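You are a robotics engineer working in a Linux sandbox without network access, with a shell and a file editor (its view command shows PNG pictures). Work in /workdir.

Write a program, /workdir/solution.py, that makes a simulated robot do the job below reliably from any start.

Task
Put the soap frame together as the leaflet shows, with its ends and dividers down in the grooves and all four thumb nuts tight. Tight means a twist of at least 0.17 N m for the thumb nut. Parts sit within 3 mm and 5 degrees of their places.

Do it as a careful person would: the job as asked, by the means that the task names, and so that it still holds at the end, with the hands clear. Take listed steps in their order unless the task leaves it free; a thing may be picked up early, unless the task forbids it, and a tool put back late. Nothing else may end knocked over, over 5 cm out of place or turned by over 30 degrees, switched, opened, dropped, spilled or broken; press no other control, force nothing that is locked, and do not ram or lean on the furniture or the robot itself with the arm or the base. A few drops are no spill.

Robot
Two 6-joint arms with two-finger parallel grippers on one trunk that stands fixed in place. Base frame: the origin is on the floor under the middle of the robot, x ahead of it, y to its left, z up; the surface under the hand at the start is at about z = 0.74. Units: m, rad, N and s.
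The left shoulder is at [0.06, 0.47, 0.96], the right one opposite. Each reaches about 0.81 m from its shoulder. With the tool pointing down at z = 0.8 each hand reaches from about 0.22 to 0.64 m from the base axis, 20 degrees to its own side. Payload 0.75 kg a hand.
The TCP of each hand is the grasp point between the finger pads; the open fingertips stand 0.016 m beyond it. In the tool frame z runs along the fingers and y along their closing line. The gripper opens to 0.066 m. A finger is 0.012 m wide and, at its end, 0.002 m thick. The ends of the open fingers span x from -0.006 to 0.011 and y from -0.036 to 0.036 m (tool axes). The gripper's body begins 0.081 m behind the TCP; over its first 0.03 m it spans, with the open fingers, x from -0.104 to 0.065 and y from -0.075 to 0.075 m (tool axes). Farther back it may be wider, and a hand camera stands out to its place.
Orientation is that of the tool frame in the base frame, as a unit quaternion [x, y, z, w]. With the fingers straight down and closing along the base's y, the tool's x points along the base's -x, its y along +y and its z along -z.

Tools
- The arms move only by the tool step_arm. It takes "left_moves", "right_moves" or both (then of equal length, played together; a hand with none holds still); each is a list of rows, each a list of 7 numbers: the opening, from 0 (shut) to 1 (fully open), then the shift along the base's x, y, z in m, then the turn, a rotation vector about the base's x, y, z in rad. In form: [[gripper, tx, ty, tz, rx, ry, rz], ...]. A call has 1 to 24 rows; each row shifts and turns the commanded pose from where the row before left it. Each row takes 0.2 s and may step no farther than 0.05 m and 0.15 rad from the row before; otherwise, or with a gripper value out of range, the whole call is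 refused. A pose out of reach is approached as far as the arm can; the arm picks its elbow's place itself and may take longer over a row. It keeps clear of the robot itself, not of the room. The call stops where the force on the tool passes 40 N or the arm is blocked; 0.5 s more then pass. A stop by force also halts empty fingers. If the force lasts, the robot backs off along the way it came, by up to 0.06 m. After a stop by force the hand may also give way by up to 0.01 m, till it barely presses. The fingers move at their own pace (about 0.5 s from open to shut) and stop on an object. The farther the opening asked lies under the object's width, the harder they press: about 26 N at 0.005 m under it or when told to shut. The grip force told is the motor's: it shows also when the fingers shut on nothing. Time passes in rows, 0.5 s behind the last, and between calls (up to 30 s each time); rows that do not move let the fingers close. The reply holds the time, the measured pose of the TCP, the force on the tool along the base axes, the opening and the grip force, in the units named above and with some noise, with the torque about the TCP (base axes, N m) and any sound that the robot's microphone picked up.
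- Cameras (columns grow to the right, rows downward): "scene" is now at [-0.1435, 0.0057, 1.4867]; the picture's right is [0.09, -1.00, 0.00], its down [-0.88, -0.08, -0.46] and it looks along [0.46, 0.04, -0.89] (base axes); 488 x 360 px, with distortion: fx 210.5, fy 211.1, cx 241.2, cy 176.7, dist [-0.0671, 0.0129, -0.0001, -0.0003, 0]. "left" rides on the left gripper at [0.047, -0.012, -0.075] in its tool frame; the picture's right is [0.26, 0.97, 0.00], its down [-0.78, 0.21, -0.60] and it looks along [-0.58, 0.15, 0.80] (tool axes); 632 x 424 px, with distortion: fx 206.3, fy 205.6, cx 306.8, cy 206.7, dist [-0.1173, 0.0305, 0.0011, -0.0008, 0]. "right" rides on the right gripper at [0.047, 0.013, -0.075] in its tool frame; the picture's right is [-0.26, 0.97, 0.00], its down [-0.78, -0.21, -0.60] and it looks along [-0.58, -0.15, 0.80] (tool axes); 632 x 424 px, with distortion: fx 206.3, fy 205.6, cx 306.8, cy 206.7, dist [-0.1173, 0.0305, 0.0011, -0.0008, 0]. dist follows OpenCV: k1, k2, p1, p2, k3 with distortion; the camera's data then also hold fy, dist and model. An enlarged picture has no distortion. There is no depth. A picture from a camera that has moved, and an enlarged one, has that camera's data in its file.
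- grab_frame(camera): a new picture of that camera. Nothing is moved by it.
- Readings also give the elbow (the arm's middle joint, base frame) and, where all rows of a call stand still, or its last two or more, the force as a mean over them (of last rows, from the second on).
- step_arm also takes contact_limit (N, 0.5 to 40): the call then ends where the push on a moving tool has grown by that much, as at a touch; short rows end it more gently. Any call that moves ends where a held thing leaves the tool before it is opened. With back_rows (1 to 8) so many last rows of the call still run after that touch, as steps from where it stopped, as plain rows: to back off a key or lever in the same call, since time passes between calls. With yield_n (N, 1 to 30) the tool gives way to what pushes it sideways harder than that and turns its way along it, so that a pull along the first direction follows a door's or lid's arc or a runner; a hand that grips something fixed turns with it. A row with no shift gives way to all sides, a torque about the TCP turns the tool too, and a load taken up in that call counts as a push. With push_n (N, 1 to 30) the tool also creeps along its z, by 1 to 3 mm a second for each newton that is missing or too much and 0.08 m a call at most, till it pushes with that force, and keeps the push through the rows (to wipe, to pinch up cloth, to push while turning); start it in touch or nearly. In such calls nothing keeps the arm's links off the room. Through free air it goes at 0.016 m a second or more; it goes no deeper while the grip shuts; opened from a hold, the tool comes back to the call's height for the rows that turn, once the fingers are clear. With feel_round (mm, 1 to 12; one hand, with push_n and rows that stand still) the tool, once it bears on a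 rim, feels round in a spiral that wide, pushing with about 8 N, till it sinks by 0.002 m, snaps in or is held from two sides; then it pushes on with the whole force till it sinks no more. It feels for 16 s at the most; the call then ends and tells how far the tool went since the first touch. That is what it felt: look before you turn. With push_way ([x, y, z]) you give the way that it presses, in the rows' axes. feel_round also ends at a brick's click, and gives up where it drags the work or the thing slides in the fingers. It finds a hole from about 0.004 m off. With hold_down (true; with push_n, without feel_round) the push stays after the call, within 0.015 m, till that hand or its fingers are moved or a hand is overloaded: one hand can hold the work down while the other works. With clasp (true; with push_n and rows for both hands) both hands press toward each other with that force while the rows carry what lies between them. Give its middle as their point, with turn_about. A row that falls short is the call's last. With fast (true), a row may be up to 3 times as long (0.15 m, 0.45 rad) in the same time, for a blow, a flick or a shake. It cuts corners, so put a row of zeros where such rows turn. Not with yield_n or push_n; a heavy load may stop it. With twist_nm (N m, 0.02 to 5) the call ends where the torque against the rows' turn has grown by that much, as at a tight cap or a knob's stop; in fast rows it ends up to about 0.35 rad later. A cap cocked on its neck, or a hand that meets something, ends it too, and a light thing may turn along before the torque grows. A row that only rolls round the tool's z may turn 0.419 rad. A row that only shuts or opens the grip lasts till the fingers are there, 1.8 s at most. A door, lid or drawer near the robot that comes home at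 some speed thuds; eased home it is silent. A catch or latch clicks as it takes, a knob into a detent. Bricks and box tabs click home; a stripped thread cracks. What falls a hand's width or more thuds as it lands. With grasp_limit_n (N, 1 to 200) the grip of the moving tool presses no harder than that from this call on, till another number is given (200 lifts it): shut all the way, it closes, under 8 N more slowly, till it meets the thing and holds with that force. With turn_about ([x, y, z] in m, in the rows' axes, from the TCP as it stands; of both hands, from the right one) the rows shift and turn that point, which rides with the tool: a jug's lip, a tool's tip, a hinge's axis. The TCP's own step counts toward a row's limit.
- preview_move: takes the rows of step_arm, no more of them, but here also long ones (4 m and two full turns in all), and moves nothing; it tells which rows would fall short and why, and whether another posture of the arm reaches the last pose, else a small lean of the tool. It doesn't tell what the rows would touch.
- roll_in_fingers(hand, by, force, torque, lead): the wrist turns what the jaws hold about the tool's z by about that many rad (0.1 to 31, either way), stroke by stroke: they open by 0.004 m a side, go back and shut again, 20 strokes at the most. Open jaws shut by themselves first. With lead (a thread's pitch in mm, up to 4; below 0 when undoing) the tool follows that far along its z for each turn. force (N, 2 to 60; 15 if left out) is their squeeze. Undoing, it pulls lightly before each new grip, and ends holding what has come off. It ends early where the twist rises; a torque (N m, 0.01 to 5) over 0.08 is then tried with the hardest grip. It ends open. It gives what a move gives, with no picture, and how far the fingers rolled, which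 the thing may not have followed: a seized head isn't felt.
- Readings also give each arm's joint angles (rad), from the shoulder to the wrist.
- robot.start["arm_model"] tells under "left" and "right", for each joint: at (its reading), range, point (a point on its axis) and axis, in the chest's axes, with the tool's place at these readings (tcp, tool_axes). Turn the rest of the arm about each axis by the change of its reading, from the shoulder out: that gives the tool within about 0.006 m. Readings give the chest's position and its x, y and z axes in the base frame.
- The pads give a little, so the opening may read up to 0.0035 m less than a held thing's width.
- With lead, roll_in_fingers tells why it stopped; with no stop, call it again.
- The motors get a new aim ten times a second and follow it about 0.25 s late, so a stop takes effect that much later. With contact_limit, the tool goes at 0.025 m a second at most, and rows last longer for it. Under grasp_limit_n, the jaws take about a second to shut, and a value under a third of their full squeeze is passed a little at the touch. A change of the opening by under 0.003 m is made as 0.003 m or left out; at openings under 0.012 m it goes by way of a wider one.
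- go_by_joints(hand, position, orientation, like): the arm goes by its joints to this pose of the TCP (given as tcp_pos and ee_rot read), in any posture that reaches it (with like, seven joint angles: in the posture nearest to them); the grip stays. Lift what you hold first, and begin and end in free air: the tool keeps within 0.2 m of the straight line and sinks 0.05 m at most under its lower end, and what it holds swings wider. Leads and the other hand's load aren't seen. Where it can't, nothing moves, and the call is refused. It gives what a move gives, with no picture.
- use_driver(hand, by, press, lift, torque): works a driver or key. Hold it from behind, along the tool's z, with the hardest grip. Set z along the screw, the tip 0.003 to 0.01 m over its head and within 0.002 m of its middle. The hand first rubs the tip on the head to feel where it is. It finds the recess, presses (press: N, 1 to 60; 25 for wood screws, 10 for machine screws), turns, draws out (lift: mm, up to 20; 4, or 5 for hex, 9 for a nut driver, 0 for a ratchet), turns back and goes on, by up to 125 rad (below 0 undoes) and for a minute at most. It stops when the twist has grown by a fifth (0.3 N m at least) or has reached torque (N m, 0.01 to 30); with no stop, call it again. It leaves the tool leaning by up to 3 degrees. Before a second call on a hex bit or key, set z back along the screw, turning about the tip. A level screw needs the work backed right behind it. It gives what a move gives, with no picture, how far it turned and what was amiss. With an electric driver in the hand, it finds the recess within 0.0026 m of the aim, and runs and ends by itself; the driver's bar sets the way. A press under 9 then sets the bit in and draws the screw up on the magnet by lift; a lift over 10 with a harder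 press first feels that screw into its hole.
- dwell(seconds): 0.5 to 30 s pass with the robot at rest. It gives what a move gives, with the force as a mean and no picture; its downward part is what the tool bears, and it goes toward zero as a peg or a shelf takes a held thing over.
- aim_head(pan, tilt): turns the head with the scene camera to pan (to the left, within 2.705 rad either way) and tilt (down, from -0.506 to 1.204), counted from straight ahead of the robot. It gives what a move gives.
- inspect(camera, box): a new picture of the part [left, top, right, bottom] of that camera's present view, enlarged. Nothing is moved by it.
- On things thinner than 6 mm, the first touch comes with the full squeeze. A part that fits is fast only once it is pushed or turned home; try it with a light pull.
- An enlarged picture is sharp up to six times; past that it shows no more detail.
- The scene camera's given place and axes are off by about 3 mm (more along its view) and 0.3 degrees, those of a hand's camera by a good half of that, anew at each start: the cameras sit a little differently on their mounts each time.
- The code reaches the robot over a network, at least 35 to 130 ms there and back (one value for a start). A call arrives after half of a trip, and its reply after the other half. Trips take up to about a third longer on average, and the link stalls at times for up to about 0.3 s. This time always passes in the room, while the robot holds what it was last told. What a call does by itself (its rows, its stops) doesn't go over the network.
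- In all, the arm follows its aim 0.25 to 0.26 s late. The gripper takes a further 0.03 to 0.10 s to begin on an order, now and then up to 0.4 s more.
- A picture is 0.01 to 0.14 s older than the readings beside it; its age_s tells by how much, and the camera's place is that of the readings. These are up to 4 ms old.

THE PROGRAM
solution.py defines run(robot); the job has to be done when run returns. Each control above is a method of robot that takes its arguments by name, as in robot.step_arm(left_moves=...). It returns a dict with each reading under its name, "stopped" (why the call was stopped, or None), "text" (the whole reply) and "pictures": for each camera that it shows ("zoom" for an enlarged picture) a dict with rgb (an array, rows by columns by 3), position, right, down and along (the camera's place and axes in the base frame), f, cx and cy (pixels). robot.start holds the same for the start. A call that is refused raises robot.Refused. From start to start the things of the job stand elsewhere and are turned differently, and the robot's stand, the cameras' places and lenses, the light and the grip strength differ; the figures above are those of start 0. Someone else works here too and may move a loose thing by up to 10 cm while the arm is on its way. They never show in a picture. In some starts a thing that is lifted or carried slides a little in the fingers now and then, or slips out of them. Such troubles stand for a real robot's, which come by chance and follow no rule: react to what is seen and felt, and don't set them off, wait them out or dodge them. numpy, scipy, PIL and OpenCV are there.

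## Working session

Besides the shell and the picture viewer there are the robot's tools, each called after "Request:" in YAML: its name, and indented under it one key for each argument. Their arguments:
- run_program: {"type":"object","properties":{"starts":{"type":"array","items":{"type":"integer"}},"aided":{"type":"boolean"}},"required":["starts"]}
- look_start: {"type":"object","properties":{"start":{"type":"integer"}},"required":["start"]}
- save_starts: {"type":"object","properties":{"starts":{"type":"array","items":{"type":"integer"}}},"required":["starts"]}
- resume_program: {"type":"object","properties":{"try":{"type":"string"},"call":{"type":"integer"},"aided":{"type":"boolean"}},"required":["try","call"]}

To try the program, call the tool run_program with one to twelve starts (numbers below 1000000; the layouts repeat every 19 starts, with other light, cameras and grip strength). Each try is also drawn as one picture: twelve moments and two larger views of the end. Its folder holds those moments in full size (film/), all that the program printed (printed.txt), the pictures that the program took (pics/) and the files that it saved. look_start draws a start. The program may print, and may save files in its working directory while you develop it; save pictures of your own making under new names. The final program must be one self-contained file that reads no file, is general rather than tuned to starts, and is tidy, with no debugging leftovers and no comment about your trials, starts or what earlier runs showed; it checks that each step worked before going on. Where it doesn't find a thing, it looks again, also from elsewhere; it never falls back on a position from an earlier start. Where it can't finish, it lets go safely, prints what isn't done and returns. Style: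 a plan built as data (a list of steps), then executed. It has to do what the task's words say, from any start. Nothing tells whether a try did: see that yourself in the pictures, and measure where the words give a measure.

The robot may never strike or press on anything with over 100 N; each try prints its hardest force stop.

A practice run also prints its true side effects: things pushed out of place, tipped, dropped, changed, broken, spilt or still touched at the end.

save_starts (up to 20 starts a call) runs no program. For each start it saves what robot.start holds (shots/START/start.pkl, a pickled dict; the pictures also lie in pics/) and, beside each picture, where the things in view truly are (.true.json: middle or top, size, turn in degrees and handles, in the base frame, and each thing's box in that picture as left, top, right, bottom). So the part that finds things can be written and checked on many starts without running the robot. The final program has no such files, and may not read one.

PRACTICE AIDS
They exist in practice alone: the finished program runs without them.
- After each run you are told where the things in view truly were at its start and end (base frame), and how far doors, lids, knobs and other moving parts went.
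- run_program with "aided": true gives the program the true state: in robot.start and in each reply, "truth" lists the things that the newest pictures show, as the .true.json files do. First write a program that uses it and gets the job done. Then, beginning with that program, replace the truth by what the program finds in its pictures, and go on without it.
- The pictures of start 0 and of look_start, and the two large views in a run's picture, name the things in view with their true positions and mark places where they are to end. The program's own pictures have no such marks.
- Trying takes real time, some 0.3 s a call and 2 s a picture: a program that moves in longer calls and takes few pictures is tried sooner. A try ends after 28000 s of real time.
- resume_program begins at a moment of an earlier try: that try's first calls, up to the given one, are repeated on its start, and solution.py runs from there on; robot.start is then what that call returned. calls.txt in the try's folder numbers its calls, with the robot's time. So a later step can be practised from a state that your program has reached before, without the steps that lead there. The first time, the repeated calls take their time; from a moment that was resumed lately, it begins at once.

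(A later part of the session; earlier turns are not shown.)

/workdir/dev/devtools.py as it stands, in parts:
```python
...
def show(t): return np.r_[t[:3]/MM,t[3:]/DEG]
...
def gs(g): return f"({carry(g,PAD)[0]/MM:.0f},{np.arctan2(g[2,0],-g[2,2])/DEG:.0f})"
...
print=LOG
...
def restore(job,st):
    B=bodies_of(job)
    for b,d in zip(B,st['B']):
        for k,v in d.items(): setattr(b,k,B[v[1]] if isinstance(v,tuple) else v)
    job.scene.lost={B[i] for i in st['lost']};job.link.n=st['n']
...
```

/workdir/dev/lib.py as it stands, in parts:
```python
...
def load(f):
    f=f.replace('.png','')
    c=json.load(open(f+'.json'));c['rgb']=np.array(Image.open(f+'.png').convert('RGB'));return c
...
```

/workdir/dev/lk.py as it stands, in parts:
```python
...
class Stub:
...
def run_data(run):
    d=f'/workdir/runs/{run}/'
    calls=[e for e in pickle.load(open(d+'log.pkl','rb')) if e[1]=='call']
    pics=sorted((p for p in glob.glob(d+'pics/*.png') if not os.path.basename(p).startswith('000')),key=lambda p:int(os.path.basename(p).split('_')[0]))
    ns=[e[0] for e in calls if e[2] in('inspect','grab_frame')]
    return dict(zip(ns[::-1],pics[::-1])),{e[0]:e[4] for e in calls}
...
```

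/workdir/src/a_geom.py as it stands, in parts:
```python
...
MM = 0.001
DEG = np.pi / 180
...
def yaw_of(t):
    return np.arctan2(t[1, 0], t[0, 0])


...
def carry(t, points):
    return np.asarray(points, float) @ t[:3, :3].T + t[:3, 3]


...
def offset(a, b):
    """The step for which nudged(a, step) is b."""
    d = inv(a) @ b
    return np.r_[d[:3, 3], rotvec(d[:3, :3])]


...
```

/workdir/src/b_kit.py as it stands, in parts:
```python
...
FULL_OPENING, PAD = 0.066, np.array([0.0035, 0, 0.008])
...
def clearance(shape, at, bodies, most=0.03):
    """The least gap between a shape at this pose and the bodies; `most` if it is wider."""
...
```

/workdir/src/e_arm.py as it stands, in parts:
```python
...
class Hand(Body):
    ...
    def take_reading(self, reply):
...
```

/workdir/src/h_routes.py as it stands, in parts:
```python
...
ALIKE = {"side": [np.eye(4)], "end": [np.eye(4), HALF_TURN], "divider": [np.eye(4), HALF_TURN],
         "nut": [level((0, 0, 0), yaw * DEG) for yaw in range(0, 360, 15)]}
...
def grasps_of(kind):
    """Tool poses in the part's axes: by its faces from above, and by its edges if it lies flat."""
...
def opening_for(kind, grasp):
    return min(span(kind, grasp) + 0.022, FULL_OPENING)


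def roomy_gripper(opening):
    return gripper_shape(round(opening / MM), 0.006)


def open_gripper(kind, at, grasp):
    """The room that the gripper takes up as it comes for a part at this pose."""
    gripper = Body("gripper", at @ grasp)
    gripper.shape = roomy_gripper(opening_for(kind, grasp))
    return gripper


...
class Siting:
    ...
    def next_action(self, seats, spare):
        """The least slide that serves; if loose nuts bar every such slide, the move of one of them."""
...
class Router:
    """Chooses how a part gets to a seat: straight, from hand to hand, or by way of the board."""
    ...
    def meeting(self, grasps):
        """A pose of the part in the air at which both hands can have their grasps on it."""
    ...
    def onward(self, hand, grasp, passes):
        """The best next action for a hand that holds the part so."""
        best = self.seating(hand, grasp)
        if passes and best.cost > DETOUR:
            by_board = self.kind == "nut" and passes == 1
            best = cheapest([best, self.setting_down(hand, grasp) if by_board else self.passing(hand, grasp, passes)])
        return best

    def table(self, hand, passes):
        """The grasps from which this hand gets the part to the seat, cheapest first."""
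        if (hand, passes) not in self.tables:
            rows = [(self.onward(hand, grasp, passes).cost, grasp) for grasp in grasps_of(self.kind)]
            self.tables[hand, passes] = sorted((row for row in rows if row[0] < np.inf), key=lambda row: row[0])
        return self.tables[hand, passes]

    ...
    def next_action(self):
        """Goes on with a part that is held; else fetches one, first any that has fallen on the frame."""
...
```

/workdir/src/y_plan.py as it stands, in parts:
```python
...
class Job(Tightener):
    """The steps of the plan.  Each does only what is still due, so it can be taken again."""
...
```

View /workdir/runs/020_start5/fit0424.jpg

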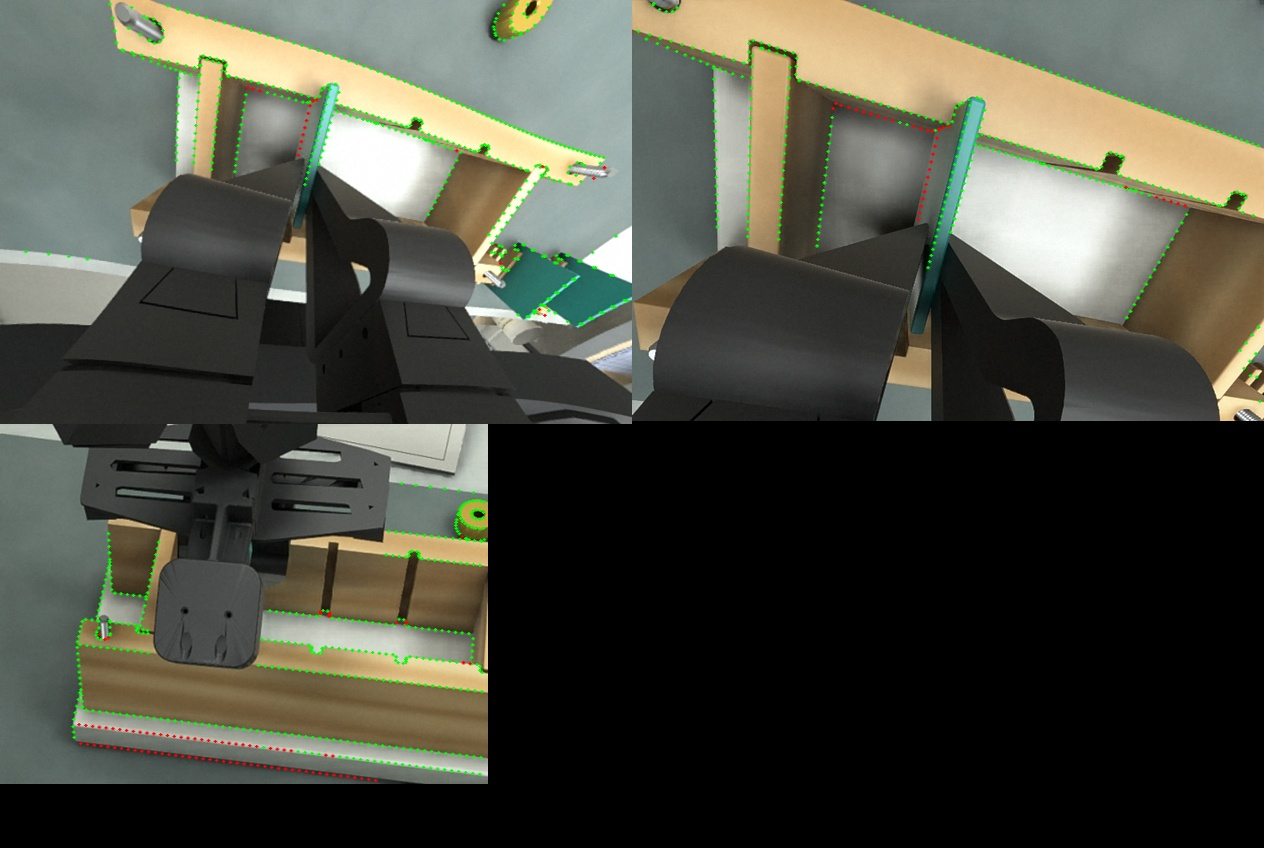

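View /workdir/runs/020_start5/fit0369.jpg

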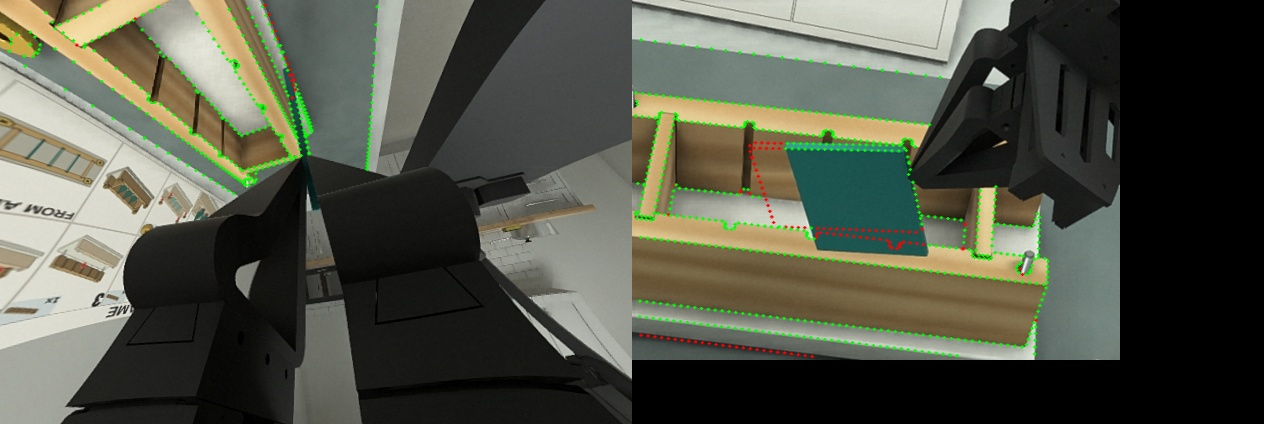

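```bash
cd /workdir && cat src/c_vision.py; sed -n 1,45p src/b_kit.py
```

```text
# ---------------------------------------------------------------- fitting models to pictures

def camera_pose(picture):
    axes = np.c_[picture["right"], picture["down"], picture["along"]]
    return pose(picture["position"], Rotation.from_matrix(axes).as_matrix())


class View:
    """A picture and the camera (a Body) that took it."""

    def __init__(self, picture, camera):
        self.camera = camera
        self.rgb = np.asarray(picture["rgb"], np.float32)
        self.size = np.array(self.rgb.shape[1::-1])
        self.focal = np.array([picture["f"], picture.get("fy", picture["f"])])
        self.centre = np.array([picture["cx"], picture["cy"]])
        self.dist = np.array(picture.get("dist", np.zeros(5)), float)

    def project(self, points):
        p = carry(inv(self.camera.pose), points)
        x, y = np.moveaxis(p[..., :2] / np.maximum(p[..., 2:], 1e-4), -1, 0)
        k1, k2, p1, p2, k3 = self.dist
        r2 = x * x + y * y
        gain = 1 + r2 * (k1 + r2 * (k2 + r2 * k3))
        bent = np.stack([x * gain + 2 * p1 * x * y + p2 * (r2 + 2 * x * x),
                         y * gain + 2 * p2 * x * y + p1 * (r2 + 2 * y * y)], -1)
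        return bent * self.focal + self.centre

    def rays(self, pixels):
        flat = (np.asarray(pixels, float).reshape(-1, 1, 2) - self.centre) / self.focal
        if self.dist.any():
            stop = (cv2.TERM_CRITERIA_COUNT, 20, 0)
            flat = cv2.undistortPointsIter(flat, np.eye(3), self.dist, None, None, stop)
        return unit(np.c_[flat[:, 0], np.ones(len(flat))]) @ self.camera.pose[:3, :3].T

    def on_plane(self, pixels, z):
        rays, eye = self.rays(pixels), self.camera.place
        return eye + rays * ((z - eye[2]) / np.minimum(rays[:, 2:], -1e-3))

    def shows(self, pixels, border=3):
        return ((pixels > border) & (pixels < self.size - 1 - border)).all(-1)

    def colours(self, pixels):
        """Colours at an array of rows by columns of pixel positions."""
        return cv2.remap(self.rgb, pixels.astype(np.float32), None, cv2.INTER_LINEAR,
                         borderMode=cv2.BORDER_REPLICATE)


def cast(eye, rays, bodies):
    """Distance to what each ray meets first, and that surface's row in PALETTE."""
    depth, label = np.full(len(rays), 9.0), np.zeros(len(rays), int)
    for body in bodies:
        at = body.pose
        start, ways = carry(inv(at), eye), rays @ at[:3, :3]
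        for planes, middle, radius, material in body.shape.solids:
            to = middle - start
            near = np.flatnonzero(to @ to - (ways @ to) ** 2 < radius ** 2)
            if not len(near):
                continue
            slope = ways[near] @ planes[:, :3].T + 1e-12
            t = -(planes[:, :3] @ start + planes[:, 3]) / slope
            entries = np.where(slope < 0, t, -9.0)
            entry = entries.max(1)
            hit = (entry > 0) & (entry < np.where(slope > 0, t, 9.0).min(1)) & (entry < depth[near])
            upward = planes[entries[hit].argmax(1), :3] @ at[2, :3] > 0.7
            depth[near[hit]] = entry[hit]
            label[near[hit]] = 2 * material + ~upward
    return depth, label


def contrast_filters():
    """For each pair of surfaces, the colour weights that read 1 on a step between them.  The
    robot's outline is only roughly known, so it counts as any grey."""
    filters = np.zeros((len(PALETTE), len(PALETTE), 3))
    for (i, a), (j, b) in itertools.permutations(enumerate(PALETTE), 2):
        scatter = 0.03 * (np.outer(a, a) + np.outer(b, b)) + 400 * np.eye(3)
        scatter += 1e5 * (ROBOT in (i // 2, j // 2))
        weights = np.linalg.solve(scatter, b - a)
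        if weights @ (b - a) > 0.7:
            filters[i, j] = weights / (weights @ (b - a))
    return filters


ROBOT, SHINY = MATERIALS.index("robot"), (MATERIALS.index("brass"), MATERIALS.index("hole"))
FILTERS = contrast_filters()


class Edges:
    """The visible edge points of some bodies in one view, and steps in colour near them.

    The points of one edge err together, by as much as their body is `rough`, so each is worth
    the less the longer and nearer that edge is.
    """

    def __init__(self, view, bodies, scenery, pitch, rough):
        self.view, self.bodies = view, bodies
        eye = view.camera.place
        points, tangents, names = [], [], []
        for i, body in enumerate(bodies):
            at, sparse = body.pose, body.kind in ("board", "rack")
            for p, t in body.shape.samples(carry(inv(at), eye), pitch / view.focal[0] * (1 + sparse)):
                points.append(carry(at, p))
                tangents.append(t @ at[:3, :3].T)
                names.append((i, len(names)))
        self.points = np.vstack(points)
        self.owner, self.edge = np.repeat(names, [len(p) for p in points], axis=0).T
        self.pixels = view.project(self.points)
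        along = view.project(self.points + 1e-5 * np.vstack(tangents)) - self.pixels + 1e-12
        self.normals = unit(along)[:, ::-1] * (1, -1)
        self.labels = np.zeros((len(self.points), 2), int)
        self.keep(view.shows(self.pixels))
        if not len(self.points):
            return
        rays = view.rays([self.pixels + k * self.normals for k in (-1.2, 0, 1.2)])
        depth, label = (a.reshape(3, -1) for a in cast(eye, rays, scenery))
        self.labels = label[::2].T
        hidden = depth < norm(self.points - eye, axis=1) - 1.5 * MM
        self.keep(~hidden[1] & ~(hidden & (label // 2 == ROBOT)).any(0) & FILTERS[label[0], label[2]].any(1))
        self.blur = np.take(rough, self.owner) * view.focal[0] / norm(self.points - eye, axis=1)
        self.worth = 1 / (0.5 + np.bincount(self.edge)[self.edge] / 2 * (0.1 + self.blur ** 2))

    def keep(self, chosen):
        for name in ("points", "owner", "edge", "pixels", "normals", "labels"):
            setattr(self, name, getattr(self, name)[chosen])

    def jacobian(self, frames):
        """How far each point goes across its edge, in pixels, when the frames are nudged."""
        slopes = [self.view.project(self.points + 1e-5 * axis) - self.pixels for axis in (X, Y, Z)]
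        pull = np.einsum("anp,np->na", slopes, self.normals) / 1e-5
        blocks = []
        for frame in frames:
            sign = np.array([int(b.rides_on(frame)) for b in self.bodies]) - self.view.camera.rides_on(frame)
            at = frame.pose
            lever = np.cross(self.points - at[:3, 3], pull)
            blocks.append(sign[self.owner, None] * np.c_[pull @ at[:3, :3], lever @ at[:3, :3]])
        return np.hstack(blocks)

    def search(self, reach, count=4):
        """Offsets and weights of the best few steps within `reach` pixels of each point."""
        half = int(reach.max()) + 3
        steps = np.arange(-half, half + 1)
        line = self.pixels[:, None] + steps[:, None] * self.normals[:, None]
        along = self.normals[:, None, ::-1] * (1, -1)
        profile = sum(self.view.colours(line + k * along) for k in (-1, 0, 1)) / 3
        change = profile[:, 2:] - profile[:, :-2]
        response = np.einsum("nsc,nc->ns", change, FILTERS[tuple(self.labels.T)])
        response = cv2.GaussianBlur(response, (5, 1), 0.8)
        response = np.where(np.isin(self.labels // 2, SHINY).all(1, keepdims=True), abs(response), response)
        before, here, after = response[:, :-2], response[:, 1:-1], response[:, 2:]
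        at = steps[2:-2] + 0.5 * (after - before) / np.maximum(2 * here - before - after, 1e-6)
        peak = (here > before) & (here >= after) & (abs(at) <= reach[:, None])
        strength = np.where(peak, np.clip((here - 0.05) / 0.25, 0, 1) + 0.01 * here * (here > 0.05), 0)
        best = np.argsort(-strength, axis=1)[:, :count]
        return np.take_along_axis(at * peak, best, 1), np.take_along_axis(strength, best, 1)


def best_step(jac, offsets, weights, worth, blur, home, starts, span):
    """The step, in standard deviations, that lays most points on steps in colour."""
    n = jac.shape[1]
    x = span * np.random.default_rng(0).normal(size=(starts, n)) * (np.arange(starts) > 0)[:, None]
    width = span * norm(jac, axis=1)
    for share in ((0.5, 0.35, 0.25, 0.17, 0.11, 0.07, 0.04, 0.02) if starts > 1 else ()) + (0, 0, 0, 0):
        var = (share * width) ** 2 + blur ** 2 + 1.0
        miss = offsets - (x @ jac.T)[:, :, None]
        p = weights * np.exp(-0.5 * miss ** 2 / var[:, None])
        total = p.sum(2)
        trust = worth * total / (total + 0.1) * (blur ** 2 + 1.0) / var
        aim = (p * offsets).sum(2) / (total + 1e-12)
        weighted = trust[:, None, :] * jac.T
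        info = weighted @ jac + np.eye(n)
        x = np.linalg.solve(info, weighted @ aim[:, :, None] + home[:, None])[:, :, 0]
    best = np.argmax(np.log(total + 0.1) @ worth - 0.5 * ((x - home) ** 2).sum(1))
    return x[best], info[best]


class Fit:
    """Moves the frames in `loose`, each within its standard deviations, till the edges of
    `bodies` lie on those in the views.  All of `scenery` may hide them."""

    def __init__(self, views, bodies, scenery, loose, wide=True):
        frames = list(loose)
        scale = np.concatenate([loose[f] for f in frames]) + 1e-9
        self.before = {f: f.local for f in frames}
        self.tally = {body: np.zeros(2) for body in bodies}
        self.doubt = dict(loose)
        self.sets = []  # DEV
        rough = [(0.12 if body in loose or body.parent and body.parent.kind == "pads" else 0.3 if any(map(body.rides_on, loose)) else 0.7) * MM for body in bodies]
        rounds = [(1.0, 16, 12), (0.25, 6, 9)] if wide else [(1.0, 2, 9)]
        for share, starts, pitch in rounds + [(0, 1, 7)]:
            sets = [e for e in (Edges(v, bodies, scenery, pitch, rough) for v in views) if len(e.points)]
            if not sets:
                return
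            jacs = [e.jacobian(frames) * scale for e in sets]
            found = [e.search(np.clip(2.5 * share * norm(j, axis=1), 0, 90) + 3) for e, j in zip(sets, jacs)]
            jac, (offsets, weights) = np.vstack(jacs), map(np.vstack, zip(*found))
            home = np.concatenate([offset(f.local, self.before[f] if f.home is None else f.home) for f in frames])
            home = np.where(scale > 1e-8, home / scale, 0)
            worth, blur, owner = np.hstack([(e.worth, e.blur, e.owner) for e in sets])
            step, info = best_step(jac, offsets, weights, worth, blur, home, starts, share)
            for frame, part in zip(frames, (step * scale).reshape(-1, 6)):
                frame.local = nudged(frame.local, part)
        matched = ((abs(offsets - (jac @ step)[:, None]) < 1.4 + blur[:, None]) & (weights > 0.1)).any(1)
        for i, body in enumerate(bodies):
            self.tally[body] = np.array([matched & (owner == i), owner == i]) @ worth
        self.doubt = dict(zip(frames, (np.sqrt(np.diag(np.linalg.inv(info))) * scale).reshape(-1, 6)))
        self.sets, self.matched, self.last = sets, matched, (jac, offsets, weights, step)  # DEV

    def matches(self, *bodies):
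        return sum(self.tally[b][0] for b in bodies or self.tally)

    def count(self, *bodies):
        return sum(self.tally[b][1] for b in bodies or self.tally)

    def share(self, *bodies):
        """The part of these bodies' visible edges that the pictures bear out."""
        return self.matches(*bodies) / max(self.count(*bodies), 1)

    def undo(self):
        for frame, local in self.before.items():
            frame.local = local


# ---------------------------------------------------------------- the kit

TABLE_Z = 0.740
BOARD = np.array([0.84, 0.34, 0.009])
BOARD_Z = TABLE_Z + BOARD[2]
BASE, BASE_ROUNDING = np.array([0.27, 0.13, 0.02]), 0.002
STUD_X, STUD_Y, STUD_R, SHANK_TOP, STUD_TOP = 0.117, 0.044, 0.003, 0.076, 0.093
SIDE_LENGTH, SIDE_THICK, WALL = 0.26, 0.018, 0.06
HOLE_R, GROOVE_DEPTH, GROOVE_PLAY = 0.0038, 0.005, 0.0016
PLATE_WIDTH, PLATE_ROUNDING = 0.078, 0.001
THICK = {"side": SIDE_THICK, "end": 0.009, "divider": 0.004, "nut": 0.024}
GROOVES = {"end": (-0.094, 0.094), "divider": (-0.046, 0.0, 0.046)}
RACK = [(kind, 0.185 + 0.046 * i, -0.08) for i, kind in enumerate(["end"] * 2 + ["divider"] * 3)]
RAIL = np.array([0.006, 0.06, 0.014])
LEAFLET, LEAFLET_SLOPE = np.array([0.42, 0.193, 0.265]), 60 * DEG
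FULL_OPENING, PAD = 0.066, np.array([0.0035, 0, 0.008])
NUT_R, KNURL_R, NUT_TOP, COLLAR_R, COLLAR_TOP, BORE_R = 0.01185, 0.0124, 0.016, 0.0078, 0.0052, 0.0041
THREAD_START, PITCH = 0.0062, 0.001

# Each material's kind of tint, and its usual colour on faces that look up and on the others.
ANY, DARK, LIGHT, WOOD, TEAL, BRASS = range(6)
COLOURS = {
    "table": (LIGHT, (185, 188, 185), (185, 188, 185)),
    "board": (DARK, (92, 106, 104), (75, 65, 48)),
    "white": (LIGHT, (215, 215, 210), (120, 121, 115)),
    "wood": (WOOD, (208, 168, 115), (120, 92, 52)),
    "rail": (WOOD, (130, 105, 72), (70, 56, 36)),
    "teal": (TEAL, (58, 170, 162), (22, 85, 78)),
    "brass": (BRASS, (200, 170, 70), (105, 85, 28)),
    "steel": (ANY, (170, 170, 168), (135, 135, 132)),
    "hole": (ANY, (50, 35, 18), (50, 35, 18)),
    "paper": (ANY, (200, 200, 198), (200, 200, 198)),
    "ink": (ANY, (110, 110, 108), (110, 110, 108)),
    "finger": (ANY, (35, 35, 35), (35, 35, 35)),
    "robot": (ANY, (35, 35, 35), (35, 35, 35)),
}
MATERIALS = list(COLOURS)
TINTS = np.array([tint for tint, *_ in COLOURS.values()])
PALETTE = np.array([colours for _, *colours in COLOURS.values()], float).reshape(-1, 3)


class Shape:
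    """Convex solids, the main one first, which hide and colour things, and the edges to look for."""

    def __init__(self):
```

```bash
cd /workdir && cat dev/lk.py dev/devtools.py dev/t33.py; cat src/d_find.py
```

```text
# helper: restore a look snapshot with the present sources
exec(open('/workdir/dev/lib.py').read())
import builtins,os
os.makedirs('/tmp/lk',exist_ok=True);os.chdir('/tmp/lk')
exec(open('/workdir/dev/devtools.py').read());print=builtins.print
class Stub:
    def __init__(s,start): s.start=start
    def grab_frame(s,camera): return {'pictures':{camera:load(s.wide)}}
JOBS={};SNAP=False
@functools.lru_cache(None)
def run_data(run):
    d=f'/workdir/runs/{run}/'
    calls=[e for e in pickle.load(open(d+'log.pkl','rb')) if e[1]=='call']
    pics=sorted((p for p in glob.glob(d+'pics/*.png') if not os.path.basename(p).startswith('000')),key=lambda p:int(os.path.basename(p).split('_')[0]))
    ns=[e[0] for e in calls if e[2] in('inspect','grab_frame')]
    return dict(zip(ns[::-1],pics[::-1])),{e[0]:e[4] for e in calls}
def open_look(f):
    st=pickle.load(open(f,'rb'))
    if 'run' not in st:
        st['run']=f.split('/')[-2];P,R=run_data(st['run'])
        st['truth']=R[st['wide']].get('truth');st['wide']=P[st['wide']];st['views']=[(P[n],c) for n,c in st['views']]
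    if st['run'] not in JOBS: JOBS[st['run']]=Job(Stub(pickle.load(open(f"/workdir/runs/{st['run']}/start.pkl",'rb'))))
    job=JOBS[st['run']];restore(job,st);job.dev_step=0
    for h in job.hands: h.take_reading(st['reading'])
    B=bodies_of(job);job.link.robot.wide=st['wide']
    return job,st,(B[st['hand']],[View(load(f),B[c]) for f,c in st['views']],st['doubt'],{B[i]:a for i,a in st['loose'].items()})
def versus(job,st,part):
    c=carry(part.pose,part.shape.middle);base=job.scene.base
    T=[t for t in st['truth'] if KIND.get(t['name'])==part.kind];b=[t for t in st['truth'] if 'base' in t['name']]
    t=min(T,key=lambda t:norm(t['centre']-c))
    d=c-t['centre']
    if b: d[:2]-=base.place[:2]-b[0]['centre'][:2]
    return np.r_[d@level((0,0,0),yaw_of(part.pose))[:3,:3]/MM,lean_of(part.pose)/DEG,t['tilt']]

import pickle, time
np.set_printoptions(precision=2,suppress=True,linewidth=200)
def show(t): return np.r_[t[:3]/MM,t[3:]/DEG]
KIND={'studded frame base':'base','grooved side':'side','end board':'end','divider':'divider','thumb nut':'nut','soap frame work board':'board'}
def from_truth(tr):
    return [Body(KIND[t['name']],level([*t['centre'][:2],BOARD_Z if KIND[t['name']]=='board' else t['foot_top_z'][0]],(t['yaw']+(90 if KIND[t['name']] in('end','divider') else 0))*DEG)) for t in tr if t['name'] in KIND]
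def draw(fit,name,k=1.5):
    out=[];i=0
    for e in fit.sets:
        im=cv2.resize(e.view.rgb.clip(0,255).astype('u1'),None,fx=k,fy=k,interpolation=cv2.INTER_CUBIC)
        for p in e.pixels:
            cv2.circle(im,tuple(int(v) for v in ((p+0.5)*k-0.5)*16),16,(0,255,0) if fit.matched[i] else (255,0,0),-1,cv2.LINE_AA,4);i+=1
        out.append(np.pad(im,((0,int(424*k)-im.shape[0]),(0,int(632*k)-im.shape[1]),(0,0))))
    if not out: return
    if len(out)%2: out.append(out[0]*0)
    cv2.imwrite(name,np.vstack([np.hstack(out[i:i+2]) for i in range(0,len(out),2)])[...,::-1])
np.set_printoptions(precision=1)
def _dev_look(self,hand,fit,loose):
    draw(fit,f'fit{self.link.n:04d}.jpg',1.0)
    e=(gap(hand.read,hand.pose).reshape(2,3)@hand.heading(hand.read)).ravel()
    LOG(self.link.n,'  look',hand.name[0],'derr',show(e-hand.error),'sh %.2f'%fit.share(),*[f"{f.kind}:{show(offset(pose(PAD),f.local)) if f.kind=='pads' else ''}{fit.share(*[b for b in fit.tally if b.rides_on(f)]):.2f}" for f in loose])
def _dev_survey(self,views):
    sc=self.scene
    f=Fit(views,sc.things(),sc.scenery(),{sc.board:spread(0,0)},wide=False);draw(f,f'survey{self.link.n:04d}.jpg',1.0)
    print(self.link.n,'survey lost',[b.kind for b in sc.lost],'leaflet',sc.leaflet.place[:2]*1000,round(yaw_of(sc.leaflet.pose)/DEG))
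    LOG(' '.join(f"{b.kind[:2]}{b.place*1000}y{yaw_of(b.pose)/DEG:.0f}t{np.arccos(np.clip(b.pose[2,2],-1,1))/DEG:.0f}s{f.share(b):.2f}" for b in sc.things() if b.parent is None))
def gs(g): return f"({carry(g,PAD)[0]/MM:.0f},{np.arctan2(g[2,0],-g[2,2])/DEG:.0f})"
def _dev_action(self,c):
    save(self)
    a=c.arguments
    print(self.link.n,'t%.0f'%self.link.last.get('time_s',0),c.action,getattr(a[0],'name',''),'%.0f'%c.cost,'' if c.action=='move_aside' else gs(a[3]) if c.action=='pick' else gs(a[2]) if c.action=='hand_over' else gs(a[0].grasp) if a[0].held else '')
Bench.dev_look,Bench.dev_survey,Bench.dev_action=_dev_look,_dev_survey,_dev_action
def _dev_truth(self,kind):
    T=[t for t in self.link.last.get('truth') or [] if KIND.get(t['name'])==kind]
    if not T: return ''
    t=min(T,key=lambda t:min(norm(h.place-t['centre']) for h in self.hands));return f"T{t['centre']}{t['yaw']:.0f},{t['tilt']}"
Bench.dev_truth=_dev_truth
import builtins,io,os,glob,traceback
def LOG(*a,**k):
    with open('detail.txt','a') as f: builtins.print(*a,**k,file=f)
print=LOG
def bodies_of(job):
    sc=job.scene
    return [sc.leaflet,*sc.kit,job.head.camera,*job.scene.seats.values(),*[b for h in job.hands for b in (h,h.pads,h.eye.camera)]]
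def state_of(job):
    B=bodies_of(job);ix=lambda b:None if b is None else B.index(b)
    st=dict(n=job.link.n,step=job.dev_step,lost=[ix(b) for b in job.scene.lost],B=[{k:(('B',ix(v)) if isinstance(v,Body) else v) for k,v in vars(b).items() if k in('local','parent','held','part','error','learned','aim','opening','tight','home')} for b in B])
    return st
def save(job): pickle.dump(state_of(job),open(f'state{job.link.n:04d}.pkl','wb'))
def restore(job,st):
    B=bodies_of(job)
    for b,d in zip(B,st['B']):
        for k,v in d.items(): setattr(b,k,B[v[1]] if isinstance(v,tuple) else v)
    job.scene.lost={B[i] for i in st['lost']};job.link.n=st['n']
_look=Bench.look
def _snap(self,hand,views=(),doubt=1.0,loose=None):
    if SNAP:
        B=bodies_of(self);st=state_of(self)
        st.update(reading=self.link.reading,hand=B.index(hand),views=[(v.number,B.index(v.camera)) for v in views],wide=self.link.n+1,doubt=doubt,loose={B.index(b):a for b,a in (loose or {}).items()})
        pickle.dump(st,open(f'look{self.link.n+1:04d}.pkl','wb'))
    return _look(self,hand,views,doubt,loose)
Bench.look=_snap;SNAP=True
_zoom=Eye.zoom
def _z(self,*a,**k):
    v=_zoom(self,*a,**k);v.number=self.link.n;return v
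Eye.zoom=_z
class Fake:
    def __init__(s,robot,start): s.r=robot;s.start=start
    def __getattr__(s,n): return getattr(s.r,n)
RESUME=None;STOP=99;EXP=None
def run(robot):
    t0=time.time();first=0
    if RESUME:
        d=f'/workdir/runs/{RESUME[0]}/';job=Job(Fake(robot,pickle.load(open(d+'start.pkl','rb'))))
        st=pickle.load(open(d+f'state{RESUME[1]:04d}.pkl','rb'));restore(job,st);first=st['step']
        for h in job.hands: h.take_reading(robot.start)
    else: job=Job(robot)
    job.link.last=robot.start;job.link.reading={k:v for k,v in robot.start.items() if k!='pictures'}
    pickle.dump(job.link.robot.start,open('start.pkl','wb'))
    try:
        job.dev_step=first
        if EXP: return EXP(job)
        for i,step in list(enumerate(PLAN))[first:STOP]:
            job.dev_step=i;save(job);print('==',i,step[0].__name__,*step[1:],'call',job.link.n,'real %.0f cpu %.0f'%(time.time()-t0,time.process_time()))
            if not attempt(job,step): builtins.print('GAVE UP at',i,step[1:]);break
        if STOP>50: attempt(job,(Job.stand_clear,),tries=3);builtins.print(job.undone())
    except Exception: print(traceback.format_exc());builtins.print('CRASH',traceback.format_exc()[-300:])
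    finally:
        save(job);pickle.dump(job.link.log,open('log.pkl','wb'));builtins.print('real %.0f cpu %.0f'%(time.time()-t0,time.process_time()))
# the plan with ideal actions
import sys,os;A=sys.argv[1:];sys.argv=sys.argv[:1]
exec(open('/workdir/dev/t18.py').read())
class Ideal(Job):
    def __init__(s,k):
        s.link,s.scene=world(k);s.hands=s.link.hands;s.o=''
        s.scene.robot=[b for h in s.hands for b in (h,*h.limbs)]
    def dev_action(s,c):
        if c.action=='pick': s.o+=f"{c.cost:.0f}{c.arguments[0].name[0].upper()}{gs(c.arguments[3])}"
        if c.action in('make_room','move_aside'): s.o+=c.action.upper()
    def pick(s,h,p,t,g): p.attach(None);p.pose=p.pose@t;h.pose=p.pose@g;h.take(p)
    def hand_over(s,h,t,g,at): p=h.held;h.drop();t.pose=p.pose@g;t.take(p);s.o+='>'
    def set_down(s,h,at): p=h.held;h.drop();p.pose=pose(at[:3,3]);s.o+='_'
    def insert(s,h,seat,turn): p=h.held;h.drop();p.pose=seat.pose;seat.accept(p)
    def slide_base(s,h,side,g,goal): s.o+=f"S{h.name[0]}{gs(g)}{show(gap(s.scene.base.pose,goal))[[0,1,5]].round()}";s.scene.base.pose=goal
    def tighten(s,seat):
        seat.tight=True
        if not any(can_turn_nut(h,seat.place,s.scene.obstacles(s.scene.base),0.008) for h in s.hands): s.o+='CANT'
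for k in map(int,A):
    j=Ideal(k);t0=time.time()
    for f,*a in PLAN[1:]:
        if f.__name__.startswith('survey'): continue
        if f is Job.place: j.o+=' '+a[0].split()[1][0]+':'
        for i in range(2):
            try: f(j,*a);break
            except Setback as e: j.o+='!'+str(e)[:8]
    print(k,j.o.replace('(-28,-48)','c').replace('(0,0)','').replace('-0,','').replace('(0,','('),'%.0fs'%(time.time()-t0),flush=True)
# ---------------------------------------------------------------- searching pictures for parts

# The ways in which each kind of thing can rest, in degrees about its x axis; None is askew.
LAYS = {"board": (0,), "base": (0,), "side": (0, 90, -90, None), "end": (0, 90, None),
        "divider": (0, 90, None), "nut": (0, 45, 90, 180, None)}
rng = np.random.default_rng(0)


class Sighting:
    """A view sorted into tints, beside the tints that the known things would show in it."""

    STRIDE = 2

    def __init__(self, view, known):
        self.view = view
        grid = np.stack(np.meshgrid(*(np.arange(0, n, self.STRIDE) for n in view.size)), -1)
        self.rays, self.size = view.rays(grid), grid.shape[:2]
        self.depth, self.due = np.full(self.size, 9.0), np.full(self.size, ANY)
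        self.add(known)
        light = np.log(cv2.GaussianBlur(view.rgb, (3, 3), 0.7)[::self.STRIDE, ::self.STRIDE] + 5)
        chroma = -np.diff(light, axis=2)
        plain = np.isin(self.due, (DARK, LIGHT)) & (norm(chroma, axis=2) < 0.3)
        plain[0, 0] = True
        red, yellow = np.moveaxis(chroma - np.median(chroma[plain], axis=0), 2, 0)
        grey = np.where(light[..., 1] > np.percentile(light[plain, 1], 88) - 0.33, LIGHT, DARK)
        tests = [yellow > 0.5 + 0.3 * red, (yellow > 0.17) & (red > 0.1), red < -0.25, red > 0.1]
        self.seen = np.select(tests, [BRASS, WOOD, TEAL, ANY], grey)

    def add(self, bodies):
        depth, label = (a.reshape(self.size) for a in cast(self.view.camera.place, self.rays, bodies))
        self.due = np.where(depth < self.depth, TINTS[label // 2], self.due)
        self.depth = np.minimum(depth, self.depth)

    def explained(self, tint):
        return cv2.dilate(np.isin(self.due, (ANY, tint)).astype(np.uint8), np.ones((3, 3))) > 0

    def strays(self, tint):
        """Rays to the pixels of this tint that nothing known explains, and the points behind them."""
        chosen = ((self.seen == tint) & ~self.explained(tint)).ravel()
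        return self.rays[chosen], (self.view.camera.place + self.rays * self.depth.reshape(-1, 1))[chosen]

    def evidence(self, points, tint):
        """For each point: 1 if it shows the tint, -1 if it shows bare ground; and if it is in view."""
        pixels = self.view.project(points)
        cells = (np.clip(pixels, 0, self.view.size - self.STRIDE) / self.STRIDE).round().astype(int)
        at = cells[..., 1], cells[..., 0]
        worth = np.where(self.seen == tint, ~self.explained(tint), np.where(np.isin(self.seen, (DARK, LIGHT)), -1.0, -0.3))
        in_view = self.view.shows(pixels, 0) & (norm(points - self.view.camera.place, axis=-1) < self.depth[at] + 0.015)
        return worth[at] * in_view, in_view


def agreement(sightings, shape, poses):
    """For each pose, the area over which the pictures show the shape's tint, less the rest of it."""
    poses = np.reshape(poses, (-1, 4, 4))
    points = shape.bulk @ poses[:, :3, :3].transpose(0, 2, 1) + poses[:, None, :3, 3]
    worth, in_view = np.sum([s.evidence(points, shape.tint) for s in sightings], axis=0)
    sight = np.einsum("ni,nij->nj", unit(poses[:, :3, 3] - sightings[0].view.camera.place), poses[:, :3, :3])
    faces = 1 / np.ptp(shape.bulk, axis=0)
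    return (worth / np.maximum(in_view, 1)).mean(1) * (abs(sight) @ faces) / faces.max()


def guesses(sightings, shape, lay, near, climbers=50):
    """A few unlike poses, best first, in which the shape would explain stray colour that is
    seen before the points for which `near` holds."""
    askew = lay is None
    rays, behind = map(np.vstack, zip(*(s.strays(shape.tint) for s in sightings)))
    seeds = np.flatnonzero(near(behind))
    if not len(seeds):
        return []
    centred = pose(-shape.bulk.mean(0))
    pool = []
    for seed in rng.choice(seeds, 10 * climbers):
        a, b, c = rng.uniform(-np.pi, np.pi, 3)
        rotation = rot(Z * a) @ (rot(X * b) @ rot(Y * c) if askew else rot(X * lay * DEG))
        bulk = carry(centred, shape.bulk) @ rotation.T
        point = rng.choice(bulk)
        height = point[2] - bulk[:, 2].min() + askew * rng.uniform(0, WALL)
        pool.append(pose(behind[seed] + rays[seed] * height / rays[seed, 2] - point, rotation))
    pool = np.array(pool)
    pool = pool[np.argsort(-agreement(sightings, shape, pool @ centred))[:climbers]]
    for size in 0.5 * 0.75 ** np.arange(11):
        trials = np.repeat(pool, 10, axis=0)
        steps = size * rng.normal(size=(len(trials), 6)) * (1, 1, askew, askew, askew, 1)
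        steps[::10] = 0
        trials[:, :3, 3] += steps[:, :3] * shape.radius / 2
        trials[:, :3, :3] = Rotation.from_rotvec(steps[:, 3:]).as_matrix() @ trials[:, :3, :3]
        scores = agreement(sightings, shape, trials @ centred).reshape(-1, 10)
        pool = trials.reshape(-1, 10, 4, 4)[np.arange(len(pool)), scores.argmax(1)]
    chosen = []
    for at in pool[np.argsort(-scores.max(1))][:(scores.max(1) > 0.6 * abs(scores.max())).sum()]:
        if all(norm(at[:3, 3] - c[:3, 3]) > 0.2 * shape.radius or abs(abs(at) - abs(c)).max() > 0.2 for c in chosen):
            chosen.append(at)
    return [at @ centred for at in chosen[:5]]


def grounded(shape, at, eye, ground, askew=False):
    """The pose slid along the line of sight to the lowest place that has room for the shape: on
    one of the level surfaces, or, if it lies askew, at any height near its own."""
    sight, lowest = at[:3, 3] - eye, carry(at, shape.corners)[:, 2].min()
    levels = np.maximum(lowest + np.arange(-20, 20) * MM, TABLE_Z) if askew else (TABLE_Z, BOARD_Z, BOARD_Z + BASE[2])
    poses = (shifted(at, sight / sight[2] * (z - lowest)) for z in levels)
    return next((there for there in poses if clearance(shape, there, ground) > (-MM if askew else -2.5 * MM)), at)
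```

```bash
cd /workdir && cat > dev/t34.py <<'EOF'
exec(open('/workdir/dev/lk.py').read())
def open_state(run,n):
    job=Job(Stub(pickle.load(open(f"/workdir/runs/{run}/start.pkl",'rb'))))
    st=pickle.load(open(f'/workdir/runs/{run}/state{n:04d}.pkl','rb'));restore(job,st);job.dev_step=0
    P,R=run_data(run);m=n
    while 'left_tcp_pos' not in R[m]: m-=1
    for h in job.hands: h.take_reading(R[m])
    return job
if __name__=='__main__' and not globals().get('LIB'):
  for n in (205,220):
    job=open_state('020_start15',n);L,R=job.hands
    r=Router(job.hands,job.scene,job.scene.seats['first end'])
    print(n,job.scene.base.place,yaw_of(job.scene.base.pose)/DEG,r.seat.place)
    for h in job.hands: print(h.name,[(round(c),gs(g)) for c,g in r.table(h,0)])
    c=r.next_action();print(c.cost,c.action)
    if R.held:
        print(show(offset(grasps_of('end')[0],R.grasp)),carry(R.grasp,PAD)/MM)
        g=R.grasp
    else: g=c.arguments[3];o=r.onward(R,g,1);print(o.action,gs(o.arguments[2]),carry(g,PAD)/MM)
    for c,on in r.table(L,0):
        for t in ALIKE['end']:
            l=t@on;d=l[:3,2]@g[:3,2]
            if d<0.75: print(gs(l),round(d,2),round(clearance(roomy_gripper(opening_for('end',l)),l,[open_gripper('end',np.eye(4),g)],0.02)/MM,1),r.meeting({L:l,R:g}) is not None,end='; ')
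    print()
EOF
OMP_NUM_THREADS=1 python3 dev/t34.py | cut -c1-1800
```

```text
205 [0.5 0.2 0.7] -122.23768484099823 [0.5 0.3 0.8]
left [(0, '(0,0)'), (1, '(-10,12)'), (1, '(-10,0)'), (1, '(10,-12)'), (1, '(0,-12)'), (1, '(10,0)'), (1, '(0,12)'), (2, '(-19,12)'), (2, '(-10,-12)'), (2, '(19,-12)'), (2, '(10,-24)'), (2, '(10,12)'), (3, '(19,-24)'), (3, '(-10,24)'), (3, '(-19,24)'), (3, '(0,-24)'), (3, '(-19,0)'), (4, '(19,-30)'), (4, '(19,0)'), (5, '(10,-30)'), (8, '(-10,-24)'), (9, '(0,-30)'), (22, '(-19,-12)')]
right []
12.49657789152447 pick
hand_over (10,12) [-28.   0.  48.]
(0,0) 0.67 -21.9 False; (0,0) 0.67 -30.8 False; (-10,12) 0.5 -4.1 False; (-10,0) 0.67 -31.9 False; (10,0) 0.67 -23.4 False; (-10,-12) 0.5 -12.4 False; (0,-12) 0.5 -18.2 False; (10,0) 0.67 -11.9 False; (-10,0) 0.67 -38.9 False; (0,12) 0.5 2.6 False; (-19,12) 0.5 -10.8 False; (10,-12) 0.5 -25.7 False; (-19,-12) 0.5 -18.5 False; (-10,-24) 0.31 -18.5 False; (10,12) 0.5 8.8 True; (-19,-24) 0.31 -11.8 False; (-10,24) 0.31 1.5 False; (-19,24) 0.31 -1.8 False; (0,-24) 0.31 -25.9 False; (-19,0) 0.67 -40.9 False; (19,0) 0.67 -16.7 False; (-19,-30) 0.21 -18.1 False; (19,0) 0.67 -2.9 False; (-19,0) 0.67 -36.1 False; (-10,-30) 0.21 -24.8 False; (10,-24) 0.31 -22.6 False; (0,-30) 0.21 -25.4 False; (19,-12) 0.5 -23.7 False; 
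220 [0.5 0.2 0.7] -122.28618962360417 [0.5 0.3 0.8]
left [(1, '(0,0)'), (1, '(-10,0)'), (1, '(-10,12)'), (1, '(0,-12)'), (1, '(10,-12)'), (1, '(10,0)'), (1, '(0,12)'), (2, '(-19,12)'), (2, '(-10,-12)'), (2, '(19,-12)'), (2, '(10,-24)'), (2, '(10,12)'), (3, '(-19,0)'), (3, '(19,-24)'), (3, '(-19,24)'), (3, '(-10,24)'), (3, '(0,-24)'), (4, '(19,-30)'), (5, '(10,-30)'), (6, '(19,0)'), (8, '(-10,-24)'), (9, '(0,-30)'), (12, '(-19,-12)')]
right []
inf insert
[ 24.   -0.1 -14.3  -0.1 -12.8   0.2] [-26.   -0.1  46.1]
(0,0) 0.66 -21.7 False; (0,0) 0.66 -33.5 False; (-10,0) 0.66 -31.7 False; (10,0) 0.66 -26.0 False; (-10,12) 0.49 -5.9 False; (0,-12) 0.49 -16.0 False; (-10,-12) 0.49 -10.4 False; (10,0) 0.66 -11.7 False; (-10,0) 0.66 -41.0 False; (0,12) 0.49 1.6 False; (-19,12) 0.49 -12.6 False; (10,-12) 0.49 -23.6 False; (-19,-12) 0.49 -16.3 False; (-10,-24) 0.3 -16.7 False; (10,12) 0.49 6.8 False; (-19,0) 0.66 -40.7 False; (19,0) 0.66 -19.2 False; (-19,-24) 0.3 -10.5 False; (-19,24) 0.3 -1.8 False; (-10,24) 0.3 0.0 False; (0,-24) 0.3 -24.2 False; (-19,-30) 0.19 -17.6 False; (-10,-30) 0.19 -23.2 False; (19,0) 0.66 -2.7 False; (-19,0) 0.66 -36.3 False; (10,-24) 0.3 -24.3 False; (0,-30) 0.19 -27.0 False; (19,-12) 0.49 -25.7 False; 
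```

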